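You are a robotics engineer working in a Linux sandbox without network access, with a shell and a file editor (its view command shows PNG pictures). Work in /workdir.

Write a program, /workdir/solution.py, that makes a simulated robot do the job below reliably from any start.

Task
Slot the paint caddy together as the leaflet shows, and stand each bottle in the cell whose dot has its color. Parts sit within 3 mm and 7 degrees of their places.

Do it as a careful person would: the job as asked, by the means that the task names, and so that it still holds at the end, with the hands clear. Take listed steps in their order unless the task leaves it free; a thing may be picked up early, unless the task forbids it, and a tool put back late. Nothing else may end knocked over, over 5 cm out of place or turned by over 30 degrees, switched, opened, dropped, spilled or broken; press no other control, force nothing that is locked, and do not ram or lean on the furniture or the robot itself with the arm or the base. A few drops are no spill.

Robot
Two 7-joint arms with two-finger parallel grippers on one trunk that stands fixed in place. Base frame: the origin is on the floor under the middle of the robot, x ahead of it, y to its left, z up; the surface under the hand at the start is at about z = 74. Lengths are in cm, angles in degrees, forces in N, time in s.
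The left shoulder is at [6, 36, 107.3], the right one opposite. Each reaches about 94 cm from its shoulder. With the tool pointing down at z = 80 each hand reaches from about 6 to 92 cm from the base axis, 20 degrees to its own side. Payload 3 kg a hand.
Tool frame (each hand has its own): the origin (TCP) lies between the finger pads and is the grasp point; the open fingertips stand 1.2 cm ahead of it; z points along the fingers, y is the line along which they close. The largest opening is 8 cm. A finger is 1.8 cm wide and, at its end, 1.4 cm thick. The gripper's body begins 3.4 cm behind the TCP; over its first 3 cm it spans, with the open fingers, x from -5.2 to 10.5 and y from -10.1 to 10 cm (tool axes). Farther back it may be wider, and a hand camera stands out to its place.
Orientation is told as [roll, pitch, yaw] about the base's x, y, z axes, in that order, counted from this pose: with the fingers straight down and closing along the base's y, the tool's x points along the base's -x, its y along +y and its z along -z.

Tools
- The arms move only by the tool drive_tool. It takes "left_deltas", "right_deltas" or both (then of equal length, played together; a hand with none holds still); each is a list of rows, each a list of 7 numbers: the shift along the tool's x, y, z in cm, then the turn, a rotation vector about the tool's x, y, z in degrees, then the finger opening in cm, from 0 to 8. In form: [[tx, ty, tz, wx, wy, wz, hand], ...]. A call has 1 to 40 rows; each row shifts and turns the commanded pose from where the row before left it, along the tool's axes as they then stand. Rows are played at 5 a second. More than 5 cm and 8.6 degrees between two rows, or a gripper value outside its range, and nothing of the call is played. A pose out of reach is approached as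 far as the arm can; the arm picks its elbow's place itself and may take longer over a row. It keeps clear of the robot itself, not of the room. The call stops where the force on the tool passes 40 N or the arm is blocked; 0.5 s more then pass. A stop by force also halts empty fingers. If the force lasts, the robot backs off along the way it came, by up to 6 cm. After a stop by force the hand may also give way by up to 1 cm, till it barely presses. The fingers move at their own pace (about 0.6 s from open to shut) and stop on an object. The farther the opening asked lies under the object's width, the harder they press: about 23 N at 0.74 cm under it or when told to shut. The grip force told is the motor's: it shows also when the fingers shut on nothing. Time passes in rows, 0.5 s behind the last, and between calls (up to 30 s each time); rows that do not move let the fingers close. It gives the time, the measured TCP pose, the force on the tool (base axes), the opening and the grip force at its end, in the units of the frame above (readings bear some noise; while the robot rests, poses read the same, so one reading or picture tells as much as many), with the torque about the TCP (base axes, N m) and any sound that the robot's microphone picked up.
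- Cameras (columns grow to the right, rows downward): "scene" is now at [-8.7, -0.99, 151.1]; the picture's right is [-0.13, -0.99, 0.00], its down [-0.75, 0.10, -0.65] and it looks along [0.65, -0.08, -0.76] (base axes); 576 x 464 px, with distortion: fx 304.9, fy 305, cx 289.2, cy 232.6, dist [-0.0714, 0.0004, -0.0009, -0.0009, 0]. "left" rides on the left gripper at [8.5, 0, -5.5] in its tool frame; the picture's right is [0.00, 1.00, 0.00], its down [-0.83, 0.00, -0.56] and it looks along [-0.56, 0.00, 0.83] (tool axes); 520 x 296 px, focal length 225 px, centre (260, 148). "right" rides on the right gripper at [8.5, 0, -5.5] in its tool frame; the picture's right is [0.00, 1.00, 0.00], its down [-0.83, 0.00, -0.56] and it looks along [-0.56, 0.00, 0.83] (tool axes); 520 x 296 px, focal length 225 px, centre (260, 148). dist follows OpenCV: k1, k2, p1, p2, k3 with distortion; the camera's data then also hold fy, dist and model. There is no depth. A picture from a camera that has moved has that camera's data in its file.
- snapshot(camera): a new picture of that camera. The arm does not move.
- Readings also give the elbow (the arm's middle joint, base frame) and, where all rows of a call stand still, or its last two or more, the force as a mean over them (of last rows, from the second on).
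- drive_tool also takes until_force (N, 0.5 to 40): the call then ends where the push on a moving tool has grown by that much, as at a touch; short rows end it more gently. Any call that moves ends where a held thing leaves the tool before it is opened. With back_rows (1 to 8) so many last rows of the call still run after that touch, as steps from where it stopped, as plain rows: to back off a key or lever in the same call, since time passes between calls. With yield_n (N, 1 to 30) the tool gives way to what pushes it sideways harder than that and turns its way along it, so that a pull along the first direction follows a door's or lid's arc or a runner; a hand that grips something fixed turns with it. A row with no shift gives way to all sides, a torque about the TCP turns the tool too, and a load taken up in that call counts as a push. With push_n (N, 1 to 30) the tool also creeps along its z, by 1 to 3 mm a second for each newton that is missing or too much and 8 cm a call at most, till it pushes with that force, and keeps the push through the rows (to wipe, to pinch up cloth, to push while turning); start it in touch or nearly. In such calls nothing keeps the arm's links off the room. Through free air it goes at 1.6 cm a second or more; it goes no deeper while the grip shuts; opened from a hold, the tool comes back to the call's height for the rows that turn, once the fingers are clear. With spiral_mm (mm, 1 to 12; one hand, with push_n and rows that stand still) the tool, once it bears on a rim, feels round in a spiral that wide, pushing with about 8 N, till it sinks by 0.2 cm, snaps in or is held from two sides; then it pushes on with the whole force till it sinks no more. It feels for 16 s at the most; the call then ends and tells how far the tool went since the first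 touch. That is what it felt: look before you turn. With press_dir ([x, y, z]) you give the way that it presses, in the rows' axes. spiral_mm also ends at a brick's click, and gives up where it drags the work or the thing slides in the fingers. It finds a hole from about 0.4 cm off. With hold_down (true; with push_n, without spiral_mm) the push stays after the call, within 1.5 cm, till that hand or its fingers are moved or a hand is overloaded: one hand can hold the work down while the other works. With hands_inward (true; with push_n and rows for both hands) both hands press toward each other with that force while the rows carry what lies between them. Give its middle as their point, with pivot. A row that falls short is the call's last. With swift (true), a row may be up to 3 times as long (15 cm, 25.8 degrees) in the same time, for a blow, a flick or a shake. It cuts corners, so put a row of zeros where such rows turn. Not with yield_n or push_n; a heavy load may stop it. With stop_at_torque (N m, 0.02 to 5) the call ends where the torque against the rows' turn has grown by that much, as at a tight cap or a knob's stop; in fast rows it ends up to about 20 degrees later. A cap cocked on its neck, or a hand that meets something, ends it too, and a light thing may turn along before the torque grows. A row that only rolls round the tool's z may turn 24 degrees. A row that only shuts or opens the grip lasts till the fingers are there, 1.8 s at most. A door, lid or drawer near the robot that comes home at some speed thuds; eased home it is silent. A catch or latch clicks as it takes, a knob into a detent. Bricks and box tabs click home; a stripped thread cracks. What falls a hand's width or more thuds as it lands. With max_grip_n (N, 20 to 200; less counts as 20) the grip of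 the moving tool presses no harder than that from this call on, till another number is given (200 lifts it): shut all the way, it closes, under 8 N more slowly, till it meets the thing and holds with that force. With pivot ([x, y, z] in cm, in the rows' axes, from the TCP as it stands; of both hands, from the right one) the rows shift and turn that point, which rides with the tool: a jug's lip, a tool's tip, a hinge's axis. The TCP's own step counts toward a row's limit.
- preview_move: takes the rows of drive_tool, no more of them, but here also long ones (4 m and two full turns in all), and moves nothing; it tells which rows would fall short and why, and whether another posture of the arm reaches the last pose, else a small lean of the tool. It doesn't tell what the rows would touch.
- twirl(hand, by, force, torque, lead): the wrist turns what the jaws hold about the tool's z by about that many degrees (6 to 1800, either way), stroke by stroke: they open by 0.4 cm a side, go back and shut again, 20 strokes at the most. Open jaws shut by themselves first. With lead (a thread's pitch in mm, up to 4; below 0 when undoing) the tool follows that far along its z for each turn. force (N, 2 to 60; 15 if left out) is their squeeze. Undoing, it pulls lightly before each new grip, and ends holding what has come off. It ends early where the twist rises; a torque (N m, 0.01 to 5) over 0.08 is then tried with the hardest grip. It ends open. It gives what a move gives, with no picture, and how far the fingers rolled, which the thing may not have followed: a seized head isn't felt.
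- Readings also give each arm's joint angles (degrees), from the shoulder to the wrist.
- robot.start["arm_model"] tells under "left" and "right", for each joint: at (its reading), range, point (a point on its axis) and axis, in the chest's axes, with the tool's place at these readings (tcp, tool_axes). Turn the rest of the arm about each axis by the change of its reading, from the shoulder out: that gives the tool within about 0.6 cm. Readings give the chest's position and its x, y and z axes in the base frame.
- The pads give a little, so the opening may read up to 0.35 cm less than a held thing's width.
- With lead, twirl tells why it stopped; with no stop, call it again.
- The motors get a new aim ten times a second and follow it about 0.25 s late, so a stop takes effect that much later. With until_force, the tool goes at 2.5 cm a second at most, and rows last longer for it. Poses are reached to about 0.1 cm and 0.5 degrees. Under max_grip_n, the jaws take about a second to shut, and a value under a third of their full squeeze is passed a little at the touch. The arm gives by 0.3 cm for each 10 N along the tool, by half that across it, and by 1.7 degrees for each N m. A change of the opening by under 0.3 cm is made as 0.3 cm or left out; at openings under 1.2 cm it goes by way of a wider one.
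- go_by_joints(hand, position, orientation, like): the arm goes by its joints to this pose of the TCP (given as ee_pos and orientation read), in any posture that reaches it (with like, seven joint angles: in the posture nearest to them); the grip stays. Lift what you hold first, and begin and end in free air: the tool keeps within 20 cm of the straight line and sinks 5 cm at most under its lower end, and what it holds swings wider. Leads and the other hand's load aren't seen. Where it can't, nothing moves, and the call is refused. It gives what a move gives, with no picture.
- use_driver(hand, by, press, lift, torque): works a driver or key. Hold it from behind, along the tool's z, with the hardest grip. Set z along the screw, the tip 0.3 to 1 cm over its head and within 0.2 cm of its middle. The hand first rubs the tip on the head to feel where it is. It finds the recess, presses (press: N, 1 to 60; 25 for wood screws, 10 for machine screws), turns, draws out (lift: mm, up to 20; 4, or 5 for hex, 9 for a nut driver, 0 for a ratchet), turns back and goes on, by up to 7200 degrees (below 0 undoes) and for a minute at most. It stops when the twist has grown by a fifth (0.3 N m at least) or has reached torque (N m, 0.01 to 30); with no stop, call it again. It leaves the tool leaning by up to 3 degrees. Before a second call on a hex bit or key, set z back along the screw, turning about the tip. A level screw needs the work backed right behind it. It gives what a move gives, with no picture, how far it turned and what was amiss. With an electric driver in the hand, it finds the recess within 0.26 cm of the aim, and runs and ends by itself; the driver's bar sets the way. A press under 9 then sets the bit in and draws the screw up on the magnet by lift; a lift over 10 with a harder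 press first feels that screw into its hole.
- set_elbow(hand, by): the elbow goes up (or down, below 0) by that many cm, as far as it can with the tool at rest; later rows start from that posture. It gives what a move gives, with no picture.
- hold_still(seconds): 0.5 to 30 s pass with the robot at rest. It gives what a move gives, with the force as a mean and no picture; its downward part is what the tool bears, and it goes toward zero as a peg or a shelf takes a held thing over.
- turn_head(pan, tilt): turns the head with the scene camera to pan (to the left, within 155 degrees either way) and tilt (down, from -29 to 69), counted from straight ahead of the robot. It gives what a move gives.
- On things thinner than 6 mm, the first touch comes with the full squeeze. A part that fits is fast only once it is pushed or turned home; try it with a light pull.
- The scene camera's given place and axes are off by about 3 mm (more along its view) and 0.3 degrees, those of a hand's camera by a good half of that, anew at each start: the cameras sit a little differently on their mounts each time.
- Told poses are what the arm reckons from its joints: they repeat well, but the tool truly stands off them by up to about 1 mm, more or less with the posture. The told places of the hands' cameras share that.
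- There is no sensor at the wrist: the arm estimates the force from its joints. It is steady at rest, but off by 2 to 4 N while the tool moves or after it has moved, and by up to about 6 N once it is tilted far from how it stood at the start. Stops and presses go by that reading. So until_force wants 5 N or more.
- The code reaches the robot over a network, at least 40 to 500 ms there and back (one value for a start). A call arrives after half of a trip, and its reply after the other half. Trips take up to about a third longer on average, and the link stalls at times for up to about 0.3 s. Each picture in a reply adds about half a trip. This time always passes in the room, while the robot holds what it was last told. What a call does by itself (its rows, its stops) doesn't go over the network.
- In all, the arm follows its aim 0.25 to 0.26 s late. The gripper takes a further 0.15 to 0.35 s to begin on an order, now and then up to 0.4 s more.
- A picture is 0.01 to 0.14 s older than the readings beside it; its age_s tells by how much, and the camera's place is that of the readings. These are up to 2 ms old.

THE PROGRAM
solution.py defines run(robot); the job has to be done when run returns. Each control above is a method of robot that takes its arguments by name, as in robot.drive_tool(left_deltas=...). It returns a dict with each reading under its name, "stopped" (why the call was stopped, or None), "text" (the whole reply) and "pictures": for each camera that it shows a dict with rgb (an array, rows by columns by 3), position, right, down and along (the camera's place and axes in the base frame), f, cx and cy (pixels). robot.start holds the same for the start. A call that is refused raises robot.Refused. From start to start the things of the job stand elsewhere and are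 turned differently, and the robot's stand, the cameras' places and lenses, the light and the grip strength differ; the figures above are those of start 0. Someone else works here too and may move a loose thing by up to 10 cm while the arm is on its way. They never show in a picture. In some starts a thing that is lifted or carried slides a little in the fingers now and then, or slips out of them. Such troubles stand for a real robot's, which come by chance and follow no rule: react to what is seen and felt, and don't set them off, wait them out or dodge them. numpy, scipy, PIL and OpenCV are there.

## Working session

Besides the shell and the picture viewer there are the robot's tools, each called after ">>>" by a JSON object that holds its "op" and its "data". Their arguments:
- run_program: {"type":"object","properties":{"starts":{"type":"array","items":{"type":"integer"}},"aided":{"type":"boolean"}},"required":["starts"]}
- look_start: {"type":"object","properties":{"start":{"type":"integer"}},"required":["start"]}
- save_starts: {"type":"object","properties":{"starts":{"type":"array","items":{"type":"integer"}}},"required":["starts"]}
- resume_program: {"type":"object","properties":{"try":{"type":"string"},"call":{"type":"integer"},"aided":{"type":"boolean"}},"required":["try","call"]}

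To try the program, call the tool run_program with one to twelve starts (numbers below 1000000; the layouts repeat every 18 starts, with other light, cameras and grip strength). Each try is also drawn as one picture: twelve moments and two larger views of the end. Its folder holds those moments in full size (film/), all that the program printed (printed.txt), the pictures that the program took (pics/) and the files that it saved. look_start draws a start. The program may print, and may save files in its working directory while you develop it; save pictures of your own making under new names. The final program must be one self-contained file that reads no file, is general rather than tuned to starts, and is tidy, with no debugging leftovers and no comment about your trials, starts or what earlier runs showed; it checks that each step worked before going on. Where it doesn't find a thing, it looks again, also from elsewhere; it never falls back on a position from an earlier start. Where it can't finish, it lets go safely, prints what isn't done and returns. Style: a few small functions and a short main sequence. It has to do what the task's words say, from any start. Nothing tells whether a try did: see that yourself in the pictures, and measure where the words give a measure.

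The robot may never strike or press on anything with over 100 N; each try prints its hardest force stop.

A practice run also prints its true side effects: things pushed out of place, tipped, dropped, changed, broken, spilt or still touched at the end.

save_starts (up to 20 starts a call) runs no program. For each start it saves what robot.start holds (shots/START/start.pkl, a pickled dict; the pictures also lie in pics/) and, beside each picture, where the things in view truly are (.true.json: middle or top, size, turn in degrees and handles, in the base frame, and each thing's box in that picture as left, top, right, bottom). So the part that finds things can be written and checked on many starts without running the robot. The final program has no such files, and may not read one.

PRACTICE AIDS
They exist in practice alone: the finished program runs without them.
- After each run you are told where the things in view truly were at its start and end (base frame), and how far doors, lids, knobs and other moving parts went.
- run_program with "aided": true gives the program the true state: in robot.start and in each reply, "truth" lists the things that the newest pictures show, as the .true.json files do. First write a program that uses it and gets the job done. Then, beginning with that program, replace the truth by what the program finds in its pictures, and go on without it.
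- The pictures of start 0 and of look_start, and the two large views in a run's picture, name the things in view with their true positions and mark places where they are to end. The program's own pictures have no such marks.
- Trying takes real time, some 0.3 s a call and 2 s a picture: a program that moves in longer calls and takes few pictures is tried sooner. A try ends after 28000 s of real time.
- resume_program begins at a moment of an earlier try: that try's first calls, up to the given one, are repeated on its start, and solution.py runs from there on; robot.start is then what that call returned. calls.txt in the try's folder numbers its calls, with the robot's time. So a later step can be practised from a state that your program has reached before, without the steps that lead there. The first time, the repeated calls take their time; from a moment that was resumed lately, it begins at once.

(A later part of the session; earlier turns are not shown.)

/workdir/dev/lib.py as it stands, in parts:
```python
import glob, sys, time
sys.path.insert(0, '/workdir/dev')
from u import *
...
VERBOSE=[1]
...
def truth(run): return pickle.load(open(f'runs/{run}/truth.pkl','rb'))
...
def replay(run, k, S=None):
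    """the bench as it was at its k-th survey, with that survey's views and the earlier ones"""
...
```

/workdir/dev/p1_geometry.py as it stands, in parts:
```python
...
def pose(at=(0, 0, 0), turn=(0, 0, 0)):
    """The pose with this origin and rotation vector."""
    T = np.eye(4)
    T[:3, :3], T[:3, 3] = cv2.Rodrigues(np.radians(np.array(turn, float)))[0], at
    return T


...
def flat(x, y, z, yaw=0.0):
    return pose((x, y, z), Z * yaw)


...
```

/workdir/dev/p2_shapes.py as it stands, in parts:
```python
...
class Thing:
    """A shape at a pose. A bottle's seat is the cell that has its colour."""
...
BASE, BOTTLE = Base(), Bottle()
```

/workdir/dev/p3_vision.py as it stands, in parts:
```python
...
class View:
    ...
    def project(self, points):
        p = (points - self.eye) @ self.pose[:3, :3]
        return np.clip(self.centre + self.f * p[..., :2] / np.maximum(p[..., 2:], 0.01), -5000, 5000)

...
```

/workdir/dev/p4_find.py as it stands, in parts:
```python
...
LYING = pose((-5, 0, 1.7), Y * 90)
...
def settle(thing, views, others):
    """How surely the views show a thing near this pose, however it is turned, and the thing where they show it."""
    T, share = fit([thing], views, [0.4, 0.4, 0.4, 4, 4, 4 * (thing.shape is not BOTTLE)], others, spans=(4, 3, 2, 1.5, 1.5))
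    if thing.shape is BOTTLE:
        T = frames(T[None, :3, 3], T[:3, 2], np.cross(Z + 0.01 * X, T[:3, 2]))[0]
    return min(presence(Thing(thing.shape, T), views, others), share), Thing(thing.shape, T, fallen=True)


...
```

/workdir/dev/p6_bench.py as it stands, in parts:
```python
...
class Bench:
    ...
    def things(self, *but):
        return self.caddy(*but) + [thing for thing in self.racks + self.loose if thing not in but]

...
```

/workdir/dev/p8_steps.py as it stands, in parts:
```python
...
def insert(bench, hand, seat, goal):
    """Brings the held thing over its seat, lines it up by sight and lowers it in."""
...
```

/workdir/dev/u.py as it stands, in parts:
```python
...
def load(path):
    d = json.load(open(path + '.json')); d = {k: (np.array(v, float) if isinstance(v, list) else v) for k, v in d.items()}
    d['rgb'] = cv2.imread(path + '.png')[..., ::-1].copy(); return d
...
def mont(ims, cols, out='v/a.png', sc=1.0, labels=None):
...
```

>>> {"op": "run_program", "data": {"starts": [96,97,98,99,100,101,102,103,104,105], "aided": true}}

```text
start 96: the program ran to its end; ended at 921 s after 479 calls; force stops 0; side effects: none; picture: runs/021_start96/film.png
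truly, at the start (base frame, cm): short caddy divider middle [51.7, 8.5, 77.7], turned 0.0 degrees; short caddy divider middle [66.7, 8.5, 77.7], turned 0.0 degrees; short caddy divider middle [51.7, 13.0, 77.7], turned 0.0 degrees; short caddy divider middle [66.7, 13.0, 77.7], turned 0.0 degrees; short caddy divider middle [51.7, 17.5, 77.7], turned 0.0 degrees; short caddy divider middle [66.7, 17.5, 77.7], turned 0.0 degrees; long caddy side middle [59.9, 22.0, 77.3], turned 0.0 degrees; long caddy side middle [59.9, 26.5, 77.3], turned 0.0 degrees; caddy handle panel middle [72.4, -13.0, 82.2], turned -90.0 degrees; sealed red acrylic bottle middle [47.2, -39.2, 79.9], turned -167.0 degrees; sealed orange acrylic bottle middle [49.4, -29.0, 79.9], turned -86.0 degrees; sealed yellow acrylic bottle middle [49.3, -56.2, 79.0], turned -54.0 degrees; sealed green acrylic bottle middle [77.1, -43.3, 79.0], turned 168.0 degrees; sealed teal acrylic bottle middle [58.2, -42.5, 79.9], turned 75.0 degrees; sealed blue acrylic bottle middle [71.9, -34.0, 79.9], turned -170.0 degrees; sealed purple acrylic bottle middle [63.4, -36.2, 79.9], turned -51.0 degrees
truly, at the end (base frame, cm): short caddy divider middle [59.5, -16.7, 78.3], turned -180.0 degrees; short caddy divider middle [59.5, -21.1, 78.3], turned 0.0 degrees; short caddy divider middle [51.7, 8.4, 77.7], turned 0.0 degrees; short caddy divider middle [59.5, -12.3, 78.3], turned 0.0 degrees; short caddy divider middle [51.9, 17.7, 77.7], turned 0.0 degrees; short caddy divider middle [57.9, 15.1, 78.2], turned 165.0 degrees; long caddy side middle [59.9, 22.0, 77.3], turned 0.0 degrees; long caddy side middle [59.9, 26.5, 77.3], turned 0.0 degrees; caddy handle panel middle [72.4, -13.0, 82.2], turned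 -90.0 degrees; sealed red acrylic bottle middle [47.2, -39.2, 79.9], turned -167.0 degrees; sealed orange acrylic bottle middle [49.4, -29.0, 79.9], turned -86.0 degrees; sealed yellow acrylic bottle middle [49.3, -56.2, 79.0], turned -54.0 degrees; sealed green acrylic bottle middle [77.1, -43.3, 79.0], turned 168.0 degrees; sealed teal acrylic bottle middle [58.2, -42.5, 79.9], turned 75.0 degrees; sealed blue acrylic bottle middle [71.9, -34.0, 79.9], turned -170.0 degrees; sealed purple acrylic bottle middle [63.4, -36.2, 79.9], turned -51.0 degrees
Not done: still to go into the caddy are {'divider': 3, 'side': 2, 'handle': 1, 'bottle': 10}
The last troubles: the right hand did not get where it should; the right hand did not get where it should; the right hand did not get where it should

start 97: the program ran to its end; ended at 1975 s after 1046 calls; force stops 0; side effects: none; picture: runs/021_start97/film.png
truly, at the start (base frame, cm): short caddy divider middle [66.7, 13.5, 77.7], turned 0.0 degrees; short caddy divider middle [81.7, 13.5, 77.7], turned 0.0 degrees; short caddy divider middle [66.7, 18.0, 77.7], turned 0.0 degrees; short caddy divider middle [81.7, 18.0, 77.7], turned 0.0 degrees; short caddy divider middle [66.7, 22.5, 77.7], turned 0.0 degrees; short caddy divider middle [81.7, 22.5, 77.7], turned 0.0 degrees; long caddy side middle [74.9, 27.0, 77.3], turned 0.0 degrees; long caddy side middle [74.9, 31.5, 77.3], turned 0.0 degrees; caddy handle panel middle [87.4, -8.0, 82.2], turned -90.0 degrees; sealed red acrylic bottle middle [58.5, -1.2, 79.9], turned -16.0 degrees; sealed orange acrylic bottle middle [69.1, -29.3, 79.9], turned 126.0 degrees; sealed yellow acrylic bottle middle [76.1, -52.1, 75.7], turned -177.0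 degrees; sealed green acrylic bottle middle [65.8, -43.5, 79.9], turned 86.0 degrees; sealed teal acrylic bottle middle [87.9, -26.5, 79.9], turned -11.0 degrees; sealed blue acrylic bottle middle [63.9, -16.0, 79.9], turned -163.0 degrees; sealed purple acrylic bottle middle [80.8, -22.7, 79.9], turned -59.0 degrees
truly, at the end (base frame, cm): short caddy divider middle [74.2, -11.7, 78.3], turned 0.0 degrees; short caddy divider middle [74.2, -16.0, 78.3], turned 0.0 degrees; short caddy divider middle [74.3, -2.9, 78.3], turned 0.0 degrees; short caddy divider middle [74.3, -7.3, 78.3], turned 0.0 degrees; short caddy divider middle [74.3, 1.5, 78.3], turned 0.0 degrees; short caddy divider middle [74.3, 5.9, 78.3], turned 0.0 degrees; long caddy side middle [78.7, -5.1, 78.7], turned -90.0 degrees; long caddy side middle [69.9, -5.1, 78.7], turned -90.0 degrees; caddy handle panel middle [74.3, -5.1, 83.6], turned -90.0 degrees; sealed red acrylic bottle middle [72.0, 3.8, 81.3], turned 76.0 degrees; sealed orange acrylic bottle middle [72.1, -0.6, 81.3], turned 109.0 degrees; sealed yellow acrylic bottle middle [72.1, -5.0, 81.3], turned -139.0 degrees; sealed green acrylic bottle middle [72.1, -9.4, 81.3], turned 56.0 degrees; sealed teal acrylic bottle middle [72.2, -13.7, 81.3], turned -13.0 degrees; sealed blue acrylic bottle middle [76.5, 3.7, 81.3], turned 167.0 degrees; sealed purple acrylic bottle middle [76.5, -0.6, 81.3], turned -122.0 degrees
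The caddy is built, and each bottle stands in the cell of its colour.

start 98: the program ran to its end; ended at 988 s after 492 calls; force stops 0; side effects: none; picture: runs/021_start98/film.png
truly, at the start (base frame, cm): short caddy divider middle [51.7, 13.5, 77.7], turned 0.0 degrees; short caddy divider middle [66.7, 13.5, 77.7], turned 0.0 degrees; short caddy divider middle [51.7, 18.0, 77.7], turned 0.0 degrees; short caddy divider middle [66.7, 18.0, 77.7], turned 0.0 degrees; short caddy divider middle [51.7, 22.5, 77.7], turned 0.0 degrees; short caddy divider middle [66.7, 22.5, 77.7], turned 0.0 degrees; long caddy side middle [59.9, 27.0, 77.3], turned 0.0 degrees; long caddy side middle [59.9, 31.5, 77.3], turned 0.0 degrees; caddy handle panel middle [72.4, -8.0, 82.2], turned -90.0 degrees; sealed red acrylic bottle middle [56.7, -34.2, 79.9], turned -179.0 degrees; sealed orange acrylic bottle middle [48.9, -26.8, 79.9], turned 110.0 degrees; sealed yellow acrylic bottle middle [49.1, -52.8, 75.7], turned 177.0 degrees; sealed green acrylic bottle middle [65.2, -44.7, 79.9], turned -30.0 degrees; sealed teal acrylic bottle middle [73.9, -33.0, 79.9], turned 58.0 degrees; sealed blue acrylic bottle middle [70.4, -27.0, 79.9], turned -67.0 degrees; sealed purple acrylic bottle middle [66.6, -37.8, 79.9], turned 86.0 degrees
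truly, at the end (base frame, cm): short caddy divider middle [59.4, -11.6, 78.3], turned 0.0 degrees; short caddy divider middle [59.4, -16.0, 78.3], turned 0.0 degrees; short caddy divider middle [59.4, -7.2, 78.3], turned 0.0 degrees; short caddy divider middle [59.4, -2.8, 78.3], turned 0.0 degrees; short caddy divider middle [59.4, 1.6, 78.3], turned -180.0 degrees; short caddy divider middle [59.4, 6.0, 78.3], turned 0.0 degrees; long caddy side middle [63.9, -5.1, 78.7], turned -90.0 degrees; long caddy side middle [46.0, 21.0, 76.1], turned -25.0 degrees; caddy handle panel middle [72.4, -8.0, 82.2], turned -90.0 degrees; sealed red acrylic bottle middle [56.7, -34.2, 79.9], turned -179.0 degrees; sealed orange acrylic bottle middle [48.9, -26.8, 79.9], turned 110.0 degrees; sealed yellow acrylic bottle middle [49.1, -52.8, 75.7], turned 177.0 degrees; sealed green acrylic bottle middle [65.2, -44.7, 79.9], turned -30.0 degrees; sealed teal acrylic bottle middle [73.9, -33.0, 79.9], turned 58.0 degrees; sealed blue acrylic bottle middle [70.4, -27.0, 79.9], turned -67.0 degrees; sealed pink acrylic bottle middle [43.0, -52.1, 75.7], turned 0.0 degrees
Not done: still to go into the caddy are {'side': 1, 'handle': 1, 'bottle': 10}
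The last troubles: the right hand did not get where it should; the right hand did not get where it should; the right hand did not get where it should

start 99: the program ran to its end; ended at 1576 s after 764 calls; force stops 0; side effects: none; picture: runs/021_start99/film.png
truly, at the start (base frame, cm): short caddy divider middle [56.7, 13.5, 77.7], turned 0.0 degrees; short caddy divider middle [71.7, 13.5, 77.7], turned 0.0 degrees; short caddy divider middle [56.7, 18.0, 77.7], turned 0.0 degrees; short caddy divider middle [71.7, 18.0, 77.7], turned 0.0 degrees; short caddy divider middle [56.7, 22.5, 77.7], turned 0.0 degrees; short caddy divider middle [71.7, 22.5, 77.7], turned 0.0 degrees; long caddy side middle [64.9, 27.0, 77.3], turned 0.0 degrees; long caddy side middle [64.9, 31.5, 77.3], turned 0.0 degrees; caddy handle panel middle [77.4, -8.0, 82.2], turned -90.0 degrees; sealed red acrylic bottle middle [49.0, -35.1, 79.9], turned -65.0 degrees; sealed orange acrylic bottle middle [54.4, -24.0, 79.9], turned -86.0 degrees; sealed yellow acrylic bottle middle [58.2, -43.1, 79.9], turned -14.0 degrees; sealed green acrylic bottle middle [65.8, -51.0, 79.0], turned -114.0 degrees; sealed teal acrylic bottle middle [78.5, -32.3, 79.9], turned -168.0 degrees; sealed blue acrylic bottle middle [75.5, -25.8, 79.9], turned -29.0 degrees; sealed purple acrylic bottle middle [51.4, -15.6, 79.9], turned -28.0 degrees
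truly, at the end (base frame, cm): short caddy divider middle [64.6, -11.6, 78.3], turned 0.0 degrees; short caddy divider middle [64.6, -16.0, 78.3], turned 0.0 degrees; short caddy divider middle [64.6, -7.2, 78.3], turned 0.0 degrees; short caddy divider middle [64.6, -2.8, 78.3], turned 0.0 degrees; short caddy divider middle [64.6, 1.6, 78.3], turned 0.0 degrees; short caddy divider middle [64.5, 6.0, 78.3], turned 0.0 degrees; long caddy side middle [69.0, -5.0, 78.7], turned 90.0 degrees; long caddy side middle [60.2, -5.0, 78.7], turned 90.0 degrees; caddy handle panel middle [64.6, -5.0, 83.6], turned -90.0 degrees; sealed red acrylic bottle middle [62.3, 3.8, 81.3], turned 55.0 degrees; sealed orange acrylic bottle middle [62.3, -0.5, 81.3], turned 34.0 degrees; sealed yellow acrylic bottle middle [62.5, -4.8, 81.3], turned -44.0 degrees; sealed green acrylic bottle middle [62.5, -9.4, 81.3], turned -144.0 degrees; sealed teal acrylic bottle middle [62.4, -13.8, 81.3], turned -78.0 degrees; sealed blue acrylic bottle middle [66.8, 4.0, 81.3], turned -90.0 degrees; sealed purple acrylic bottle middle [66.8, -0.6, 81.3], turned -118.0 degrees
The caddy is built, and each bottle stands in the cell of its colour.

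start 100: the program ran to its end; ended at 1745 s after 957 calls; force stops 0; side effects: none; picture: runs/021_start100/film.png
truly, at the start (base frame, cm): short caddy divider middle [61.7, 13.5, 77.7], turned 0.0 degrees; short caddy divider middle [76.7, 13.5, 77.7], turned 0.0 degrees; short caddy divider middle [61.7, 18.0, 77.7], turned 0.0 degrees; short caddy divider middle [76.7, 18.0, 77.7], turned 0.0 degrees; short caddy divider middle [61.7, 22.5, 77.7], turned 0.0 degrees; short caddy divider middle [76.7, 22.5, 77.7], turned 0.0 degrees; long caddy side middle [69.9, 27.0, 77.3], turned 0.0 degrees; long caddy side middle [69.9, 31.5, 77.3], turned 0.0 degrees; caddy handle panel middle [82.4, -8.0, 82.2], turned -90.0 degrees; sealed red acrylic bottle middle [55.5, -4.0, 79.9], turned 84.0 degrees; sealed orange acrylic bottle middle [57.6, -29.8, 79.9], turned 100.0 degrees; sealed yellow acrylic bottle middle [84.1, -38.6, 79.9], turned -104.0 degrees; sealed green acrylic bottle middle [64.4, -52.1, 75.7], turned -179.0 degrees; sealed teal acrylic bottle middle [82.4, -33.0, 79.9], turned 23.0 degrees; sealed blue acrylic bottle middle [74.2, -23.6, 79.9], turned 141.0 degrees; sealed purple acrylic bottle middle [73.4, -31.2, 79.9], turned -51.0 degrees
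truly, at the end (base frame, cm): short caddy divider middle [69.7, -11.7, 78.3], turned 0.0 degrees; short caddy divider middle [69.7, -16.1, 78.3], turned 0.0 degrees; short caddy divider middle [69.6, -2.9, 78.3], turned 0.0 degrees; short caddy divider middle [69.7, -7.3, 78.3], turned 0.0 degrees; short caddy divider middle [69.6, 5.9, 78.3], turned 0.0 degrees; short caddy divider middle [69.6, 1.5, 78.3], turned 0.0 degrees; long caddy side middle [74.1, -5.1, 78.7], turned -90.0 degrees; long caddy side middle [65.3, -5.1, 78.7], turned -90.0 degrees; caddy handle panel middle [69.7, -5.1, 83.6], turned -89.0 degrees; sealed red acrylic bottle middle [67.2, 3.7, 81.3], turned 144.0 degrees; sealed orange acrylic bottle middle [67.6, -0.6, 81.3], turned 71.0 degrees; sealed yellow acrylic bottle middle [67.5, -5.1, 81.3], turned -134.0 degrees; sealed green acrylic bottle middle [67.4, -9.5, 81.3], turned 161.0 degrees; sealed teal acrylic bottle middle [67.4, -13.8, 81.3], turned 83.0 degrees; sealed blue acrylic bottle middle [71.8, 3.8, 81.3], turned 112.0 degrees; sealed purple acrylic bottle middle [71.9, -0.6, 81.3], turned -110.0 degrees
The caddy is built, and each bottle stands in the cell of its colour.

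start 101: the program ran to its end; ended at 1784 s after 924 calls; force stops 0; side effects: none; picture: runs/021_start101/film.png
truly, at the start (base frame, cm): short caddy divider middle [61.7, 23.5, 77.7], turned 0.0 degrees; short caddy divider middle [76.7, 23.5, 77.7], turned 0.0 degrees; short caddy divider middle [61.7, 28.0, 77.7], turned 0.0 degrees; short caddy divider middle [76.7, 28.0, 77.7], turned 0.0 degrees; short caddy divider middle [61.7, 32.5, 77.7], turned 0.0 degrees; short caddy divider middle [76.7, 32.5, 77.7], turned 0.0 degrees; long caddy side middle [69.9, 37.0, 77.3], turned 0.0 degrees; long caddy side middle [69.9, 41.5, 77.3], turned 0.0 degrees; caddy handle panel middle [82.4, 2.0, 82.2], turned -90.0 degrees; sealed red acrylic bottle middle [57.3, 6.6, 79.9], turned 101.0 degrees; sealed orange acrylic bottle middle [59.4, -14.0, 79.9], turned -86.0 degrees; sealed yellow acrylic bottle middle [79.1, -42.4, 75.7], turned 177.0 degrees; sealed green acrylic bottle middle [65.2, -33.6, 79.9], turned 9.0 degrees; sealed teal acrylic bottle middle [57.8, -21.4, 79.9], turned 142.0 degrees; sealed blue acrylic bottle middle [92.1, -24.8, 75.7], turned 92.0 degrees; sealed purple acrylic bottle middle [57.6, -3.7, 79.9], turned 115.0 degrees
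truly, at the end (base frame, cm): short caddy divider middle [69.7, -1.7, 78.3], turned 0.0 degrees; short caddy divider middle [69.7, -6.1, 78.3], turned 0.0 degrees; short caddy divider middle [69.6, 7.1, 78.3], turned -180.0 degrees; short caddy divider middle [69.7, 2.7, 78.3], turned -180.0 degrees; short caddy divider middle [69.6, 15.9, 78.3], turned 0.0 degrees; short caddy divider middle [69.6, 11.5, 78.3], turned 0.0 degrees; long caddy side middle [74.1, 4.9, 78.7], turned -89.0 degrees; long caddy side middle [65.3, 4.8, 78.7], turned -90.0 degrees; caddy handle panel middle [69.6, 4.8, 83.6], turned -89.0 degrees; sealed red acrylic bottle middle [67.4, 13.6, 81.3], turned 12.0 degrees; sealed orange acrylic bottle middle [67.5, 9.2, 81.3], turned 5.0 degrees; sealed yellow acrylic bottle middle [67.4, 4.9, 81.3], turned -116.0 degrees; sealed green acrylic bottle middle [67.6, 0.4, 81.3], turned -50.0 degrees; sealed teal acrylic bottle middle [67.5, -4.1, 81.3], turned -69.0 degrees; sealed blue acrylic bottle middle [71.6, 13.6, 81.3], turned 103.0 degrees; sealed purple acrylic bottle middle [71.9, 9.2, 81.3], turned -166.0 degrees
The caddy is built, and each bottle stands in the cell of its colour.

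start 102: the program ran to its end; ended at 1523 s after 823 calls; force stops 0; side effects: none; picture: runs/021_start102/film.png
truly, at the start (base frame, cm): short caddy divider middle [56.7, 23.5, 77.7], turned 0.0 degrees; short caddy divider middle [71.7, 23.5, 77.7], turned 0.0 degrees; short caddy divider middle [56.7, 28.0, 77.7], turned 0.0 degrees; short caddy divider middle [71.7, 28.0, 77.7], turned 0.0 degrees; short caddy divider middle [56.7, 32.5, 77.7], turned 0.0 degrees; short caddy divider middle [71.7, 32.5, 77.7], turned 0.0 degrees; long caddy side middle [64.9, 37.0, 77.3], turned 0.0 degrees; long caddy side middle [64.9, 41.5, 77.3], turned 0.0 degrees; caddy handle panel middle [77.4, 2.0, 82.2], turned -90.0 degrees; sealed red acrylic bottle middle [51.3, 12.8, 79.9], turned 120.0 degrees; sealed orange acrylic bottle middle [52.7, -12.3, 79.9], turned 8.0 degrees; sealed yellow acrylic bottle middle [60.0, -28.0, 79.9], turned -33.0 degrees; sealed green acrylic bottle middle [52.7, -31.8, 79.9], turned 97.0 degrees; sealed teal acrylic bottle middle [68.9, -27.9, 79.9], turned 90.0 degrees; sealed blue acrylic bottle middle [86.4, -22.0, 75.7], turned 90.0 degrees; sealed purple acrylic bottle middle [74.6, -15.2, 79.9], turned -164.0 degrees
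truly, at the end (base frame, cm): short caddy divider middle [64.7, -1.6, 78.3], turned 0.0 degrees; short caddy divider middle [64.7, -6.0, 78.3], turned 0.0 degrees; short caddy divider middle [64.8, 7.2, 78.3], turned 0.0 degrees; short caddy divider middle [64.8, 2.8, 78.3], turned 0.0 degrees; short caddy divider middle [64.8, 16.0, 78.3], turned 180.0 degrees; short caddy divider middle [64.8, 11.6, 78.3], turned 180.0 degrees; long caddy side middle [69.2, 4.9, 78.7], turned -90.0 degrees; long caddy side middle [60.4, 4.9, 78.7], turned -90.0 degrees; caddy handle panel middle [64.8, 5.0, 83.6], turned -90.0 degrees; sealed red acrylic bottle middle [62.6, 13.7, 81.3], turned 180.0 degrees; sealed orange acrylic bottle middle [62.6, 9.4, 81.3], turned 98.0 degrees; sealed yellow acrylic bottle middle [62.7, 4.9, 81.3], turned -93.0 degrees; sealed green acrylic bottle middle [62.5, 0.6, 81.3], turned 37.0 degrees; sealed teal acrylic bottle middle [62.6, -3.8, 81.3], turned 90.0 degrees; sealed blue acrylic bottle middle [67.1, 13.7, 81.3], turned 41.0 degrees; sealed purple acrylic bottle middle [67.1, 9.2, 81.3], turned 136.0 degrees
The caddy is built, and each bottle stands in the cell of its colour.

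start 103: the program ran to its end; ended at 728 s after 368 calls; force stops 0; side effects: none; picture: runs/021_start103/film.png
truly, at the start (base frame, cm): short caddy divider middle [51.7, 23.5, 77.7], turned 0.0 degrees; short caddy divider middle [66.7, 23.5, 77.7], turned 0.0 degrees; short caddy divider middle [51.7, 28.0, 77.7], turned 0.0 degrees; short caddy divider middle [66.7, 28.0, 77.7], turned 0.0 degrees; short caddy divider middle [51.7, 32.5, 77.7], turned 0.0 degrees; short caddy divider middle [66.7, 32.5, 77.7], turned 0.0 degrees; long caddy side middle [59.9, 37.0, 77.3], turned 0.0 degrees; long caddy side middle [59.9, 41.5, 77.3], turned 0.0 degrees; caddy handle panel middle [72.4, 2.0, 82.2], turned -90.0 degrees; sealed red acrylic bottle middle [49.0, -4.0, 79.9], turned 89.0 degrees; sealed orange acrylic bottle middle [51.0, -19.3, 79.9], turned -6.0 degrees; sealed yellow acrylic bottle middle [68.9, -34.0, 79.9], turned -135.0 degrees; sealed green acrylic bottle middle [47.0, -30.1, 79.9], turned -151.0 degrees; sealed teal acrylic bottle middle [82.8, -26.8, 75.7], turned 88.0 degrees; sealed blue acrylic bottle middle [43.5, -10.1, 79.9], turned -84.0 degrees; sealed purple acrylic bottle middle [64.8, -27.8, 79.9], turned -41.0 degrees
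truly, at the end (base frame, cm): short caddy divider middle [59.4, -1.6, 78.3], turned 180.0 degrees; short caddy divider middle [59.4, -6.0, 78.3], turned 180.0 degrees; short caddy divider middle [59.4, 7.2, 78.3], turned 0.0 degrees; short caddy divider middle [59.4, 2.8, 78.3], turned 0.0 degrees; short caddy divider middle [59.4, 15.9, 78.3], turned 0.0 degrees; short caddy divider middle [59.4, 11.6, 78.3], turned 0.0 degrees; long caddy side middle [63.8, 4.9, 78.7], turned -90.0 degrees; long caddy side middle [59.7, 34.7, 76.6], turned -21.0 degrees; caddy handle panel middle [72.4, 2.0, 82.2], turned -90.0 degrees; sealed red acrylic bottle middle [49.0, -4.0, 79.9], turned 89.0 degrees; sealed orange acrylic bottle middle [51.0, -19.3, 79.9], turned -6.0 degrees; sealed yellow acrylic bottle middle [68.9, -34.0, 79.9], turned -135.0 degrees; sealed green acrylic bottle middle [47.0, -30.1, 79.9], turned -151.0 degrees; sealed teal acrylic bottle middle [82.8, -26.8, 75.7], turned 88.0 degrees; sealed blue acrylic bottle middle [43.5, -10.1, 79.9], turned -84.0 degrees; sealed purple acrylic bottle middle [64.8, -27.8, 79.9], turned -41.0 degrees
Not done: still to go into the caddy are {'side': 1, 'handle': 1, 'bottle': 10}
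The last troubles: no side can be reached; no side can be reached; no side can be reached

start 104: the program ran to its end; ended at 2708 s after 1383 calls; force stops 0; side effects: none; picture: runs/021_start104/film.png
truly, at the start (base frame, cm): short caddy divider middle [51.7, 28.5, 77.7], turned 0.0 degrees; short caddy divider middle [66.7, 28.5, 77.7], turned 0.0 degrees; short caddy divider middle [51.7, 33.0, 77.7], turned 0.0 degrees; short caddy divider middle [66.7, 33.0, 77.7], turned 0.0 degrees; short caddy divider middle [51.7, 37.5, 77.7], turned 0.0 degrees; short caddy divider middle [66.7, 37.5, 77.7], turned 0.0 degrees; long caddy side middle [59.9, 42.0, 77.3], turned 0.0 degrees; long caddy side middle [59.9, 46.5, 77.3], turned 0.0 degrees; caddy handle panel middle [72.4, 7.0, 82.2], turned -90.0 degrees; sealed red acrylic bottle middle [44.4, -2.9, 79.9], turned 168.0 degrees; sealed orange acrylic bottle middle [49.4, -9.0, 79.9], turned -86.0 degrees; sealed yellow acrylic bottle middle [62.2, -26.2, 79.9], turned 160.0 degrees; sealed green acrylic bottle middle [51.3, -24.1, 79.9], turned 178.0 degrees; sealed teal acrylic bottle middle [62.8, -17.3, 79.9], turned 72.0 degrees; sealed blue acrylic bottle middle [72.2, -10.9, 79.9], turned -17.0 degrees; sealed purple acrylic bottle middle [43.5, 6.0, 79.9], turned 117.0 degrees
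truly, at the end (base frame, cm): short caddy divider middle [59.4, -1.1, 78.3], turned 1.0 degrees; short caddy divider middle [59.4, 3.3, 78.3], turned 1.0 degrees; short caddy divider middle [59.3, 7.7, 78.3], turned 1.0 degrees; short caddy divider middle [59.2, 20.9, 78.3], turned 1.0 degrees; short caddy divider middle [59.2, 16.5, 78.3], turned 1.0 degrees; short caddy divider middle [59.3, 12.1, 78.3], turned -179.0 degrees; long caddy side middle [63.7, 10.0, 78.7], turned 91.0 degrees; long caddy side middle [54.9, 9.8, 78.7], turned -90.0 degrees; caddy handle panel middle [59.3, 9.9, 83.6], turned -89.0 degrees; sealed red acrylic bottle middle [57.0, 18.7, 81.3], turned -131.0 degrees; sealed orange acrylic bottle middle [57.1, 14.4, 81.3], turned 4.0 degrees; sealed yellow acrylic bottle middle [57.2, 9.9, 81.3], turned 101.0 degrees; sealed green acrylic bottle middle [57.2, 5.5, 81.3], turned 119.0 degrees; sealed teal acrylic bottle middle [57.1, 1.1, 81.3], turned -138.0 degrees; sealed blue acrylic bottle middle [61.5, 18.8, 81.3], turned -46.0 degrees; sealed purple acrylic bottle middle [61.5, 14.3, 81.3], turned -153.0 degrees
The caddy is built, and each bottle stands in the cell of its colour.

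start 105: the program ran to its end; ended at 2022 s after 1035 calls; force stops 0; side effects: none; picture: runs/021_start105/film.png
truly, at the start (base frame, cm): short caddy divider middle [51.7, 18.5, 77.7], turned 0.0 degrees; short caddy divider middle [66.7, 18.5, 77.7], turned 0.0 degrees; short caddy divider middle [51.7, 23.0, 77.7], turned 0.0 degrees; short caddy divider middle [66.7, 23.0, 77.7], turned 0.0 degrees; short caddy divider middle [51.7, 27.5, 77.7], turned 0.0 degrees; short caddy divider middle [66.7, 27.5, 77.7], turned 0.0 degrees; long caddy side middle [59.9, 32.0, 77.3], turned 0.0 degrees; long caddy side middle [59.9, 36.5, 77.3], turned 0.0 degrees; caddy handle panel middle [72.4, -3.0, 82.2], turned -90.0 degrees; sealed red acrylic bottle middle [48.0, 5.1, 79.9], turned -162.0 degrees; sealed orange acrylic bottle middle [49.4, -19.0, 79.9], turned -86.0 degrees; sealed yellow acrylic bottle middle [64.0, -43.8, 79.0], turned 167.0 degrees; sealed green acrylic bottle middle [49.7, -37.6, 79.9], turned 30.0 degrees; sealed teal acrylic bottle middle [47.6, -25.3, 79.9], turned -64.0 degrees; sealed blue acrylic bottle middle [71.1, -19.5, 79.9], turned 76.0 degrees; sealed purple acrylic bottle middle [82.5, -30.9, 75.7], turned -88.0 degrees
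truly, at the end (base frame, cm): short caddy divider middle [59.5, -6.6, 78.3], turned 0.0 degrees; short caddy divider middle [59.5, -11.0, 78.3], turned 0.0 degrees; short caddy divider middle [59.5, -2.2, 78.3], turned 180.0 degrees; short caddy divider middle [59.5, 2.2, 78.3], turned 180.0 degrees; short caddy divider middle [59.5, 11.0, 78.3], turned 0.0 degrees; short caddy divider middle [59.5, 6.6, 78.3], turned 180.0 degrees; long caddy side middle [63.9, 0.1, 78.7], turned -90.0 degrees; long caddy side middle [55.1, 0.1, 78.7], turned -90.0 degrees; caddy handle panel middle [59.5, 0.1, 83.6], turned -90.0 degrees; sealed red acrylic bottle middle [57.2, 8.8, 81.3], turned 168.0 degrees; sealed orange acrylic bottle middle [57.4, 4.5, 81.3], turned 148.0 degrees; sealed yellow acrylic bottle middle [57.3, 0.1, 81.3], turned 99.0 degrees; sealed green acrylic bottle middle [57.4, -4.2, 81.3], turned 0.0 degrees; sealed teal acrylic bottle middle [57.3, -8.8, 81.3], turned 86.0 degrees; sealed purple acrylic bottle middle [77.4, -30.2, 76.1], turned -127.0 degrees; sealed pink acrylic bottle middle [61.7, 0.1, 81.3], turned 61.0 degrees
Not done: still to go into the caddy are {'bottle': 1}
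The last troubles: the bottle is not where it was; the left hand did not get where it should; the left hand did not get where it should
```

```bash
cd /workdir; for s in 96 98 105; do echo "== $s"; grep -E "TROUBLE|FALLEN|found|PASS|DRAG|CLEAR|FORCED" runs/021_start$s/notes.txt | tail -14 | cut -c1-200; grep -E "reach|other arm|short" runs/021_start$s/moves.txt | head -4 | cut -c1-340; done
```

```text
== 96
[352 698]   found divider 0.72 [1.34 8.28 0.44] [-0.05 -1.    0.  ] [-0.01  0.    1.  ] err [0.   0.03 0.13] tilt 90
[352 698] CLEAR
[394 790] TAKE divider FALLEN [1.38 8.15 0.32] right cost 5.8 grip [ -5.   1.   3. -90.  -0.   0.] 5.6 pick [ 0. -0.  0. -3.] put [ 39. -22.   0. 138.] 83.9
[411 834]   PASS [   2.    0.    5.  -19.    0. -179.] [ 57.  13.  84.  30.  53. 135.] [-39.  22.   0. -30.] seen [-0.05 -0.03 -0.01 -0.26  0.15 -0.56] 0.62 err [-0.02 -0.05  0.07] tilt 46
[422 856] TROUBLE the right hand did not get where it should
[431 868] TROUBLE the right hand did not get where it should
[437 874] TROUBLE the right hand did not get where it should
[442 880] TROUBLE the right hand did not get where it should
[447 885] TROUBLE the right hand did not get where it should
[452 891] TROUBLE the right hand did not get where it should
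[457 896] TROUBLE the right hand did not get where it should
[462 901] TROUBLE the right hand did not get where it should
[467 906] TROUBLE the right hand did not get where it should
[472 912] TROUBLE the right hand did not get where it should
20 40.3 set_e l [53.73, -10.15, 95.95] [-0.1, 0.1, 51.1] F [0.4, 0.1, 0.5] w 8.01 0.1 E [ 24  24 132] {'hand': 'left', 'by': 30} left hand out of reach, approached as far as the arm can: row 1
22 43.6 set_e l [53.69, -10.2, 95.95] [-0.1, 0.0, 9.9] F [-0.3, -0.7, 0.0] w 8.01 0.1 E [ 25  24 132] {'hand': 'left', 'by': 30} left hand out of reach, approached as far as the arm can: row 1
24 47.1 set_e l [53.63, -10.13, 95.91] [0.1, 0.1, -38.7] F [0.3, 1.7, 0.6] w 8.01 0.0 E [ 24  24 132] {'hand': 'left', 'by': 30} left hand out of reach, approached as far as the arm can: row 1
27 50.5 set_e l [53.59, -10.13, 95.93] [-0.3, 0.1, -80.1] F [-1.3, 1.3, 0.5] w 8.01 0.0 E [ 25  25 131] {'hand': 'left', 'by': 30} left hand out of reach, approached as far as the arm can: row 1
== 98
[343 678] TAKE side FALLEN [ 0.26 35.75  0.21] left cost 5.1 grip [  9.   0.   2.   0. 127. 127.] 4.8 pick [ 2.  0. -0. -4.] put [ -45.    0.    0. -156.] 84.8
[361 723]   PASS [  -4.    0.    4.   37.   -0. -176.] [47.  8. 85. 44. 23.  9.] [ 45.  -0.   0. 180.] seen [-0.01  0.15 -0.08 -0.03 -0.35 -0.89] 0.70 err [-0.09  0.09  0.17] tilt 49
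[379 766] TROUBLE the right hand did not get where it should
[423 845]   found side 0.41 [-9.33 21.09 -0.04] [ 0.04 -0.97 -0.23] [ 0.01 -0.23  0.97] 
[423 845] TAKE side FALLEN [-9.33 21.07 -0.22] right cost 5.9 grip [ -4.   1.   2. -90.  -0.   0.] 4.8 pick [13.  1. -0.  2.] put [ 39. -22.   0. 150.] 81.8
[439 914]   PASS [   4.    0.    4.   -0.   -0. -180.] [ 50.  17.  82.  16.  58. 140.] [-39.  22.   0. -30.] seen [ 0.02 -0.02 -0.01  0.12  0.18  0.04] 0.27 
[448 933] TROUBLE the right hand did not get where it should
[455 945] TROUBLE the right hand did not get where it should
[460 950] TROUBLE the right hand did not get where it should
[465 956] TROUBLE the right hand did not get where it should
[470 961] TROUBLE the right hand did not get where it should
[475 966] TROUBLE the right hand did not get where it should
[480 972] TROUBLE the right hand did not get where it should
[485 978] TROUBLE the right hand did not get where it should
20 41.9 set_e l [53.54, -5.05, 95.96] [0.2, 0.1, 54.3] F [1.2, 0.6, 0.6] w 8.0 0.1 E [ 22  26 134] {'hand': 'left', 'by': 30} left hand out of reach, approached as far as the arm can: row 1
22 45.4 set_e l [53.61, -5.09, 95.98] [0.2, 0.0, 7.3] F [1.0, 0.3, 1.4] w 8.0 0.1 E [ 23  27 134] {'hand': 'left', 'by': 30} left hand out of reach, approached as far as the arm can: row 1
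24 49.2 set_e l [53.57, -5.06, 96.0] [0.1, 0.0, -39.8] F [0.8, -0.5, 0.9] w 8.0 0.0 E [ 21  25 134] {'hand': 'left', 'by': 30} left hand out of reach, approached as far as the arm can: row 1
27 52.7 set_e l [53.61, -5.09, 96.01] [0.3, 0.1, -79.8] F [0.4, 0.3, 0.2] w 8.0 0.0 E [ 22  26 134] {'hand': 'left', 'by': 30} left hand out of reach, approached as far as the arm can: row 1
== 105
[849 1578]   found bottle 0.38 [21.18 13.49  2.94] [-0.01  1.   -0.02] [-1.   -0.01  0.01] 
[849 1578] TAKE bottle FALLEN [21.32 13.61  2.38] left cost 9.2 grip [  -0.    0.    4.   98.   -0. -151.] 3.4 pick [-25.  -9.   0. -91.] put [-21. -12.   0. -60.] 76.6
[856 1619] TROUBLE the bottle is not where it was
[892 1676]   found bottle 0.40 [26.04 13.44 -0.01] [-0.08  1.   -0.03] [-1.   -0.08  0.01] 
[892 1676] TAKE bottle FALLEN [26.18 13.56 -0.58] left cost 16.1 grip [  -1.    0.    7.  113.   -0. -140.] 3.4 pick [-12. -20.   0. -87.] put [-10.  -6.   0. -60.] 76.6
[899 1718] TROUBLE the bottle is not where it was
[934 1774]   found bottle 0.37 [31.66 12.48  2.61] [ 0.28 -0.96 -0.08] [ 0.96  0.28 -0.01] 
[934 1774] TAKE bottle FALLEN [31.81 12.59  2.03] left cost 13.6 grip [  -0.    0.    2.   -0. -102.   -0.] 3.4 pick [ -0. -30.   0. -78.] put [ -6. -10.   0. -30.] 76.6
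[943 1819] TROUBLE the hand met something on its way to the bottle
[1009 1956]   found bottle 0.43 [32.27 11.84  3.38] [ 0.17 -0.99  0.01] [ 0.99  0.17 -0.01] 
[1009 1956] TAKE bottle FALLEN [32.42 11.94  2.81] left cost 14.6 grip [  -0.    0.    4.   -0. -114.   -0.] 3.4 pick [-21. -32.   0. -87.] put [-12. -21.   0. -30.] 76.6
[1016 2001] TROUBLE the bottle is not where it was
[1023 2008] TROUBLE the left hand did not get where it should
[1029 2015] TROUBLE the left hand did not get where it should
9 17.2 set_e r [53.68, 0.09, 96.03] [-0.1, 0.0, -57.5] F [-0.5, 0.9, 0.1] w 8.0 0.2 E [ 21 -29 135] {'hand': 'right', 'by': 30} right hand out of reach, approached as far as the arm can: row 1
11 20.6 set_e r [53.67, 0.1, 96.03] [0.0, 0.0, -9.7] F [0.4, -0.1, -1.3] w 8.0 0.0 E [ 22 -29 135] {'hand': 'right', 'by': 30} right hand out of reach, approached as far as the arm can: row 1
13 24.3 set_e r [53.65, 0.1, 96.03] [-0.1, 0.0, 38.6] F [-0.2, 0.7, 0.3] w 8.0 0.1 E [ 20 -28 135] {'hand': 'right', 'by': 30} right hand out of reach, approached as far as the arm can: row 1
16 27.7 set_e r [53.66, 0.09, 96.03] [0.0, 0.0, 79.8] F [0.4, -0.9, 0.0] w 8.0 0.0 E [ 20 -28 135] {'hand': 'right', 'by': 30} right hand out of reach, approached as far as the arm can: row 1
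```

```bash
cd /workdir; m() { awk -v a=$2 -v b=$3 '$1>=a && $1<=b' runs/021_start$1/moves.txt | grep -v set_e | cut -c1-330; }; m 96 412 438; echo; m 98 372 380; echo;  m 105 1016 1024; sed -n '405,425p' runs/021_start96/calls.txt | cut -c1-100 | head -3
```

```text
412 836.7 drive l [51.15, 31.87, 101.38] [-21.7, 5.9, -16.2] F [0.3, 0.6, -1.7] w 2.57 0.0 E [ 11  37 140]  
413 838.7 drive l [61.27, 29.01, 94.71] [-44.9, -0.3, -30.3] F [-1.4, 1.5, -1.3] w 2.57 0.0 E [ 27  36 132]  
414 840.9 drive l [59.15, 19.19, 90.39] [-44.8, -0.3, -30.3] F [0.5, 3.1, -1.4] w 2.57 0.1 E [ 27  33 132]  
415 843.2 drive l [57.76, 16.75, 87.62] [-44.8, -0.3, -30.3] F [0.0, 3.8, -1.2] w 2.57 0.0 E [ 27  32 132] {'until_force': 10} 
416 844.6 drive l [57.77, 16.73, 87.61] [-44.8, -0.2, -30.3] F [0.0, 3.9, -1.3] w 0.54 36.9 E [ 27  32 132]  
417 846.3 drive r [61.56, 11.02, 85.83] [-44.9, -8.0, 141.2] F [2.2, 2.0, -2.0] w 6.39 0.1 E [ 33 -27 123]  
418 848.9 drive r [57.89, -1.25, 92.88] [-45.0, -8.0, 141.2] F [2.6, 3.0, -0.9] w 6.39 0.0 E [ 29 -39 130]  
420 854.0 drive r [52.35, -19.26, 97.96] [-17.5, -25.0, 95.7] F [1.0, 1.9, -2.1] w 6.39 0.0 E [ 22 -39 136]  
422 855.8 drive r [51.75, -21.01, 98.25] [-15.2, -25.4, 91.1] F [1.0, 2.2, -1.5] w 6.39 0.1 E [ 21 -41 136]  right hand out of reach, approached as far as the arm can: row 1 (row 1: joint 5, 6 at its end (1 is at the shoulder); short by 1.0 cm and 2.0 degrees)
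423 857.0 drive r [51.76, -20.98, 98.26] [-15.2, -25.4, 91.1] F [1.6, 2.4, -1.4] w 7.19 0.0 E [ 21 -41 136]  
424 857.8 drive r [51.49, -20.92, 98.84] [-15.7, -25.1, 91.3] F [1.5, 1.1, -2.1] w 7.19 0.0 E [ 21 -40 136]  right hand out of reach, approached as far as the arm can: row 1 (row 1: joint 5, 6 at its end (1 is at the shoulder); short by 0.8 cm and 0.0 degrees)
426 859.8 drive r [51.12, -21.72, 98.84] [-14.8, -25.6, 88.8] F [1.5, 2.2, -1.9] w 7.99 0.0 E [ 20 -41 136]  right hand out of reach, approached as far as the arm can: row 2 (row 2: joint 5, 6 at its end (1 is at the shoulder); short by 1.8 cm and 5.0 degrees)
427 863.6 drive l [57.81, 16.71, 83.57] [-44.4, -0.2, -30.1] F [-2.2, 1.2, 0.4] w 0.54 36.9 E [ 29  31 130] {'until_force': 6} stopped in row 16 (left hand): the force on the tool changed by as much as was asked; the commanded pose now lies on the row's line, as far along as the tool got
428 865.0 drive l [57.83, 16.75, 83.61] [-44.7, -0.1, -30.1] F [-1.0, 1.7, 1.6] w 1.34 0.1 E [ 29  31 130]  
429 866.6 drive l [59.2, 19.18, 86.39] [-44.9, -0.2, -30.1] F [-0.9, 0.4, -3.2] w 1.34 0.0 E [ 29  33 130]  
431 868.5 drive r [50.83, -22.52, 98.87] [-14.1, -25.4, 86.5] F [0.2, 1.6, -1.7] w 7.99 0.0 E [ 20 -41 137]  right hand out of reach, approached as far as the arm can: row 2 (row 2: joint 5, 6 at its end (1 is at the shoulder); short by 1.9 cm and 5.0 degrees)
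432 869.5 drive l [59.21, 19.19, 86.38] [-44.9, -0.2, -30.1] F [-0.7, 1.0, -3.3] w 2.14 0.1 E [ 29  33 130]  
433 871.1 drive l [60.67, 21.6, 89.24] [-44.9, -0.2, -30.1] F [-1.7, 1.1, -3.1] w 2.14 0.1 E [ 28  34 131]  
434 871.8 drive r [50.82, -22.5, 98.86] [-14.1, -25.4, 86.5] F [0.6, 1.6, -1.7] w 7.99 0.2 E [ 20 -41 137]  
435 872.6 drive r [50.58, -22.41, 99.41] [-14.3, -25.8, 86.1] F [0.9, 1.2, -0.4] w 7.99 0.1 E [ 19 -41 137]  right hand out of reach, approached as far as the arm can: row 1 (row 1: joint 5, 6 at its end (1 is at the shoulder); short by 0.8 cm and 0.0 degrees)
437 874.5 drive r [50.26, -23.18, 99.49] [-13.8, -25.7, 83.9] F [2.0, 1.7, -0.8] w 7.99 0.1 E [ 19 -41 137]  right hand out of reach, approached as far as the arm can: row 2 (row 2: joint 5, 6 at its end (1 is at the shoulder); short by 1.9 cm and 5.0 degrees)
438 875.5 drive l [60.66, 21.58, 89.2] [-44.9, -0.1, -30.1] F [-0.2, 2.1, -1.1] w 2.96 0.0 E [ 28  34 131]  

372 748.9 drive l [52.43, 29.24, 95.4] [16.8, -29.7, -121.2] F [0.9, -0.8, -0.3] w 6.67 0.1 E [ 14  36 139]  
373 751.3 drive l [47.94, 33.33, 100.28] [-6.4, -19.4, -70.4] F [0.3, 0.1, 1.2] w 6.67 0.2 E [  6  29 139]  
375 754.8 drive l [44.17, 36.9, 104.46] [-7.6, -5.2, -32.1] F [1.9, -0.6, 0.5] w 6.67 0.1 E [  0  28 138]  
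377 758.1 drive l [40.97, 39.86, 107.97] [0.1, -0.1, -0.1] F [0.8, 0.5, 1.2] w 6.67 0.1 E [ -4  25 137]  
378 764.9 drive r [50.39, 16.88, 86.01] [-20.5, 13.1, 177.2] F [-0.4, 1.9, -0.2] w 0.53 44.3 E [ 38 -37 102]  
379 765.8 drive r [50.39, 16.88, 86.02] [-20.5, 13.1, 177.2] F [-0.4, 1.9, -0.1] w 0.53 44.5 E [ 38 -37 102]  right hand out of reach, approached as far as the arm can: row 1 (row 1: joint 1, 2 at its end (1 is at the shoulder); short by 1.1 cm and 2.0 degrees)
380 766.8 drive l [41.0, 39.85, 107.96] [0.1, -0.1, -0.1] F [-0.2, -0.7, 1.5] w 7.47 0.0 E [ -4  25 137]  

1017 2001.7 drive l [93.94, 13.34, 86.8] [89.8, -21.3, -115.5] F [-2.9, 0.1, 2.5] w 5.58 0.1 E [36 30 95]  
1018 2002.5 drive l [93.86, 12.85, 86.96] [89.5, -21.3, -115.8] F [-2.6, 0.2, -0.3] w 5.59 0.1 E [36 30 96]  left hand out of reach, approached as far as the arm can: row 1 (row 1: joint 2, 4, 5, 7 at its end (1 is at the shoulder); short by 0.7 cm and 0.0 degrees)
1019 2003.2 drive r [40.95, -44.79, 107.98] [-0.2, -0.2, 0.0] F [0.4, -0.6, -3.1] w 7.99 0.0 E [ -5 -36 138]  
1020 2004.8 drive r [40.94, -44.77, 112.03] [-0.2, -0.1, 0.0] F [0.5, -1.1, -2.0] w 7.99 0.2 E [ -6 -35 138]  
1021 2006.4 drive r [41.01, -44.8, 108.02] [-0.1, 0.1, -0.1] F [0.2, -0.6, -0.5] w 7.99 0.0 E [ -5 -36 138]  
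1023 2008.3 drive l [94.02, 12.75, 87.96] [89.6, -21.3, -115.9] F [-1.7, 0.3, -0.6] w 7.99 0.0 E [36 29 96]  left hand out of reach, approached as far as the arm can: row 1 (row 1: joint 2, 4, 7 at its end (1 is at the shoulder); short by 3.0 cm and 0.0 degrees)
1024 2009.1 drive l [94.02, 12.75, 87.96] [89.6, -21.3, -115.9] F [-1.7, 0.3, -0.6] w 7.99 0.2 E [36 29 96]  
405 814.9 s drive_tool
406 820.4 s drive_tool
407 821.4 s set_elbow
```

```bash
cd /workdir; grep -E "TROUBLE|TAKE|found|PASS|DRAG|CLEAR|FORCED|down" runs/021_start105/notes.txt | awk -F'[][ ]' '$2>640 && $2<850' | cut -c1-200 | tail; python3 - <<'E'
import sys; sys.path.insert(0,'/workdir/dev')
from lib import *
VERBOSE[0]=0
D=pickle.load(open('runs/021_start105/dumps.pkl','rb')); k=[i for i,d in enumerate(D) if d['n']>=845][0]; print(k,[d['n'] for d in D])
b,V,E=replay('021_start105',k)
t=[x for x in b.truth.values() if 'purple' in x['name']]; print(t[-1])
c=np.array(t[-1]['centre']); ims=[]
for v in V[4:]:
    p=v.project(c[None])[0].astype(int)
    if 0<p[0]<520 and 0<p[1]<296: ims.append(cv2.copyMakeBorder(np.clip(v.rgb*1.2,0,255).astype(np.uint8),70,70,70,70,0)[p[1]:p[1]+140,p[0]:p[0]+140])
mont(ims,len(ims),sc=2)
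for yaw in (-127+90,-127-90,-127,53):
    th=Thing(BOTTLE,flat(*c[:2],c[2]-1.7,yaw)@LYING); s,t2=settle(th,V,b.things()); print(yaw,'%.2f'%s,t2.middle,t2.pose[:3,2])
E
```

```text
[705 1326] TAKE bottle  [ -3.94 -32.09   3.48] right cost 5.3 grip [ 0.  0.  9.  0. -0.  0.] 2.5 pick [-0. -0.  0. 60.] put [ 0.  0. -0. -0.] 78.4
[724 1357] TAKE bottle  [ -9.81 -37.7    3.55] right cost 5.8 grip [  0.   0.   9.   0. -12.   0.] 2.5 pick [  6. -10.   0.  30.] put [  0. -12.   0.  -0.] 78.4
[739 1384] TAKE bottle  [  4.53 -43.9    2.63] right cost 6.1 grip [  0.   0.   9.   0. -12.   0.] 2.5 pick [  6. -10.   0.  30.] put [  0. -12.   0.  -0.] 78.4
[748 1402] TROUBLE the bottle slipped out of the fingers
[784 1463]   found bottle 0.68 [ -0.56 -17.72   4.12] [-0.  0.  1.] [ 0.  1. -0.] err [ 0.05 -0.07 -0.1 ] tilt 0
[784 1463] TAKE bottle  [ -0.43 -17.63   3.58] right cost 6.9 grip [ 0.  0.  9.  0. -0.  0.] 2.5 pick [-0. -0.  0. 60.] put [-0. -0.  0. -0.] 78.3
[803 1500] TAKE bottle  [ 22.87 -30.95  -0.53] right cost 5.4 grip [  -0.    0.    4.   -0. -102.   -0.] 3.4 pick [  1. -12.   0.   2.] put [10. -6.  0. 60.] 76.6
[812 1516] TROUBLE the bottle slipped out of the fingers
[849 1578]   found bottle 0.38 [21.18 13.49  2.94] [-0.01  1.   -0.02] [-1.   -0.01  0.01] 
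[849 1578] TAKE bottle FALLEN [21.32 13.61  2.38] left cost 9.2 grip [  -0.    0.    4.   98.   -0. -151.] 3.4 pick [-25.  -9.   0. -91.] put [-21. -12.   0. -60.] 76.6
9 [66, 126, 171, 250, 298, 458, 502, 685, 784, 849, 892, 934, 978, 1009]
{'name': 'sealed purple acrylic bottle', 'centre': [77.4, -30.2, 76.1], 'size': [3.4, 3.4, 10.0], 'yaw': -127.0, 'tilt': 100, 'foot_top_z': [73.3, 79.0]}
-37 0.05 [ 77.44 -30.07  75.6 ] [ 0.79 -0.6  -0.13]
-217 0.04 [ 77.8  -30.3   75.81] [-0.81  0.58 -0.05]
-127 0.20 [ 77.52 -30.14  76.02] [-0.6  -0.79 -0.09]
53 0.17 [ 77.43 -30.51  75.76] [ 0.67  0.74 -0.05]
```

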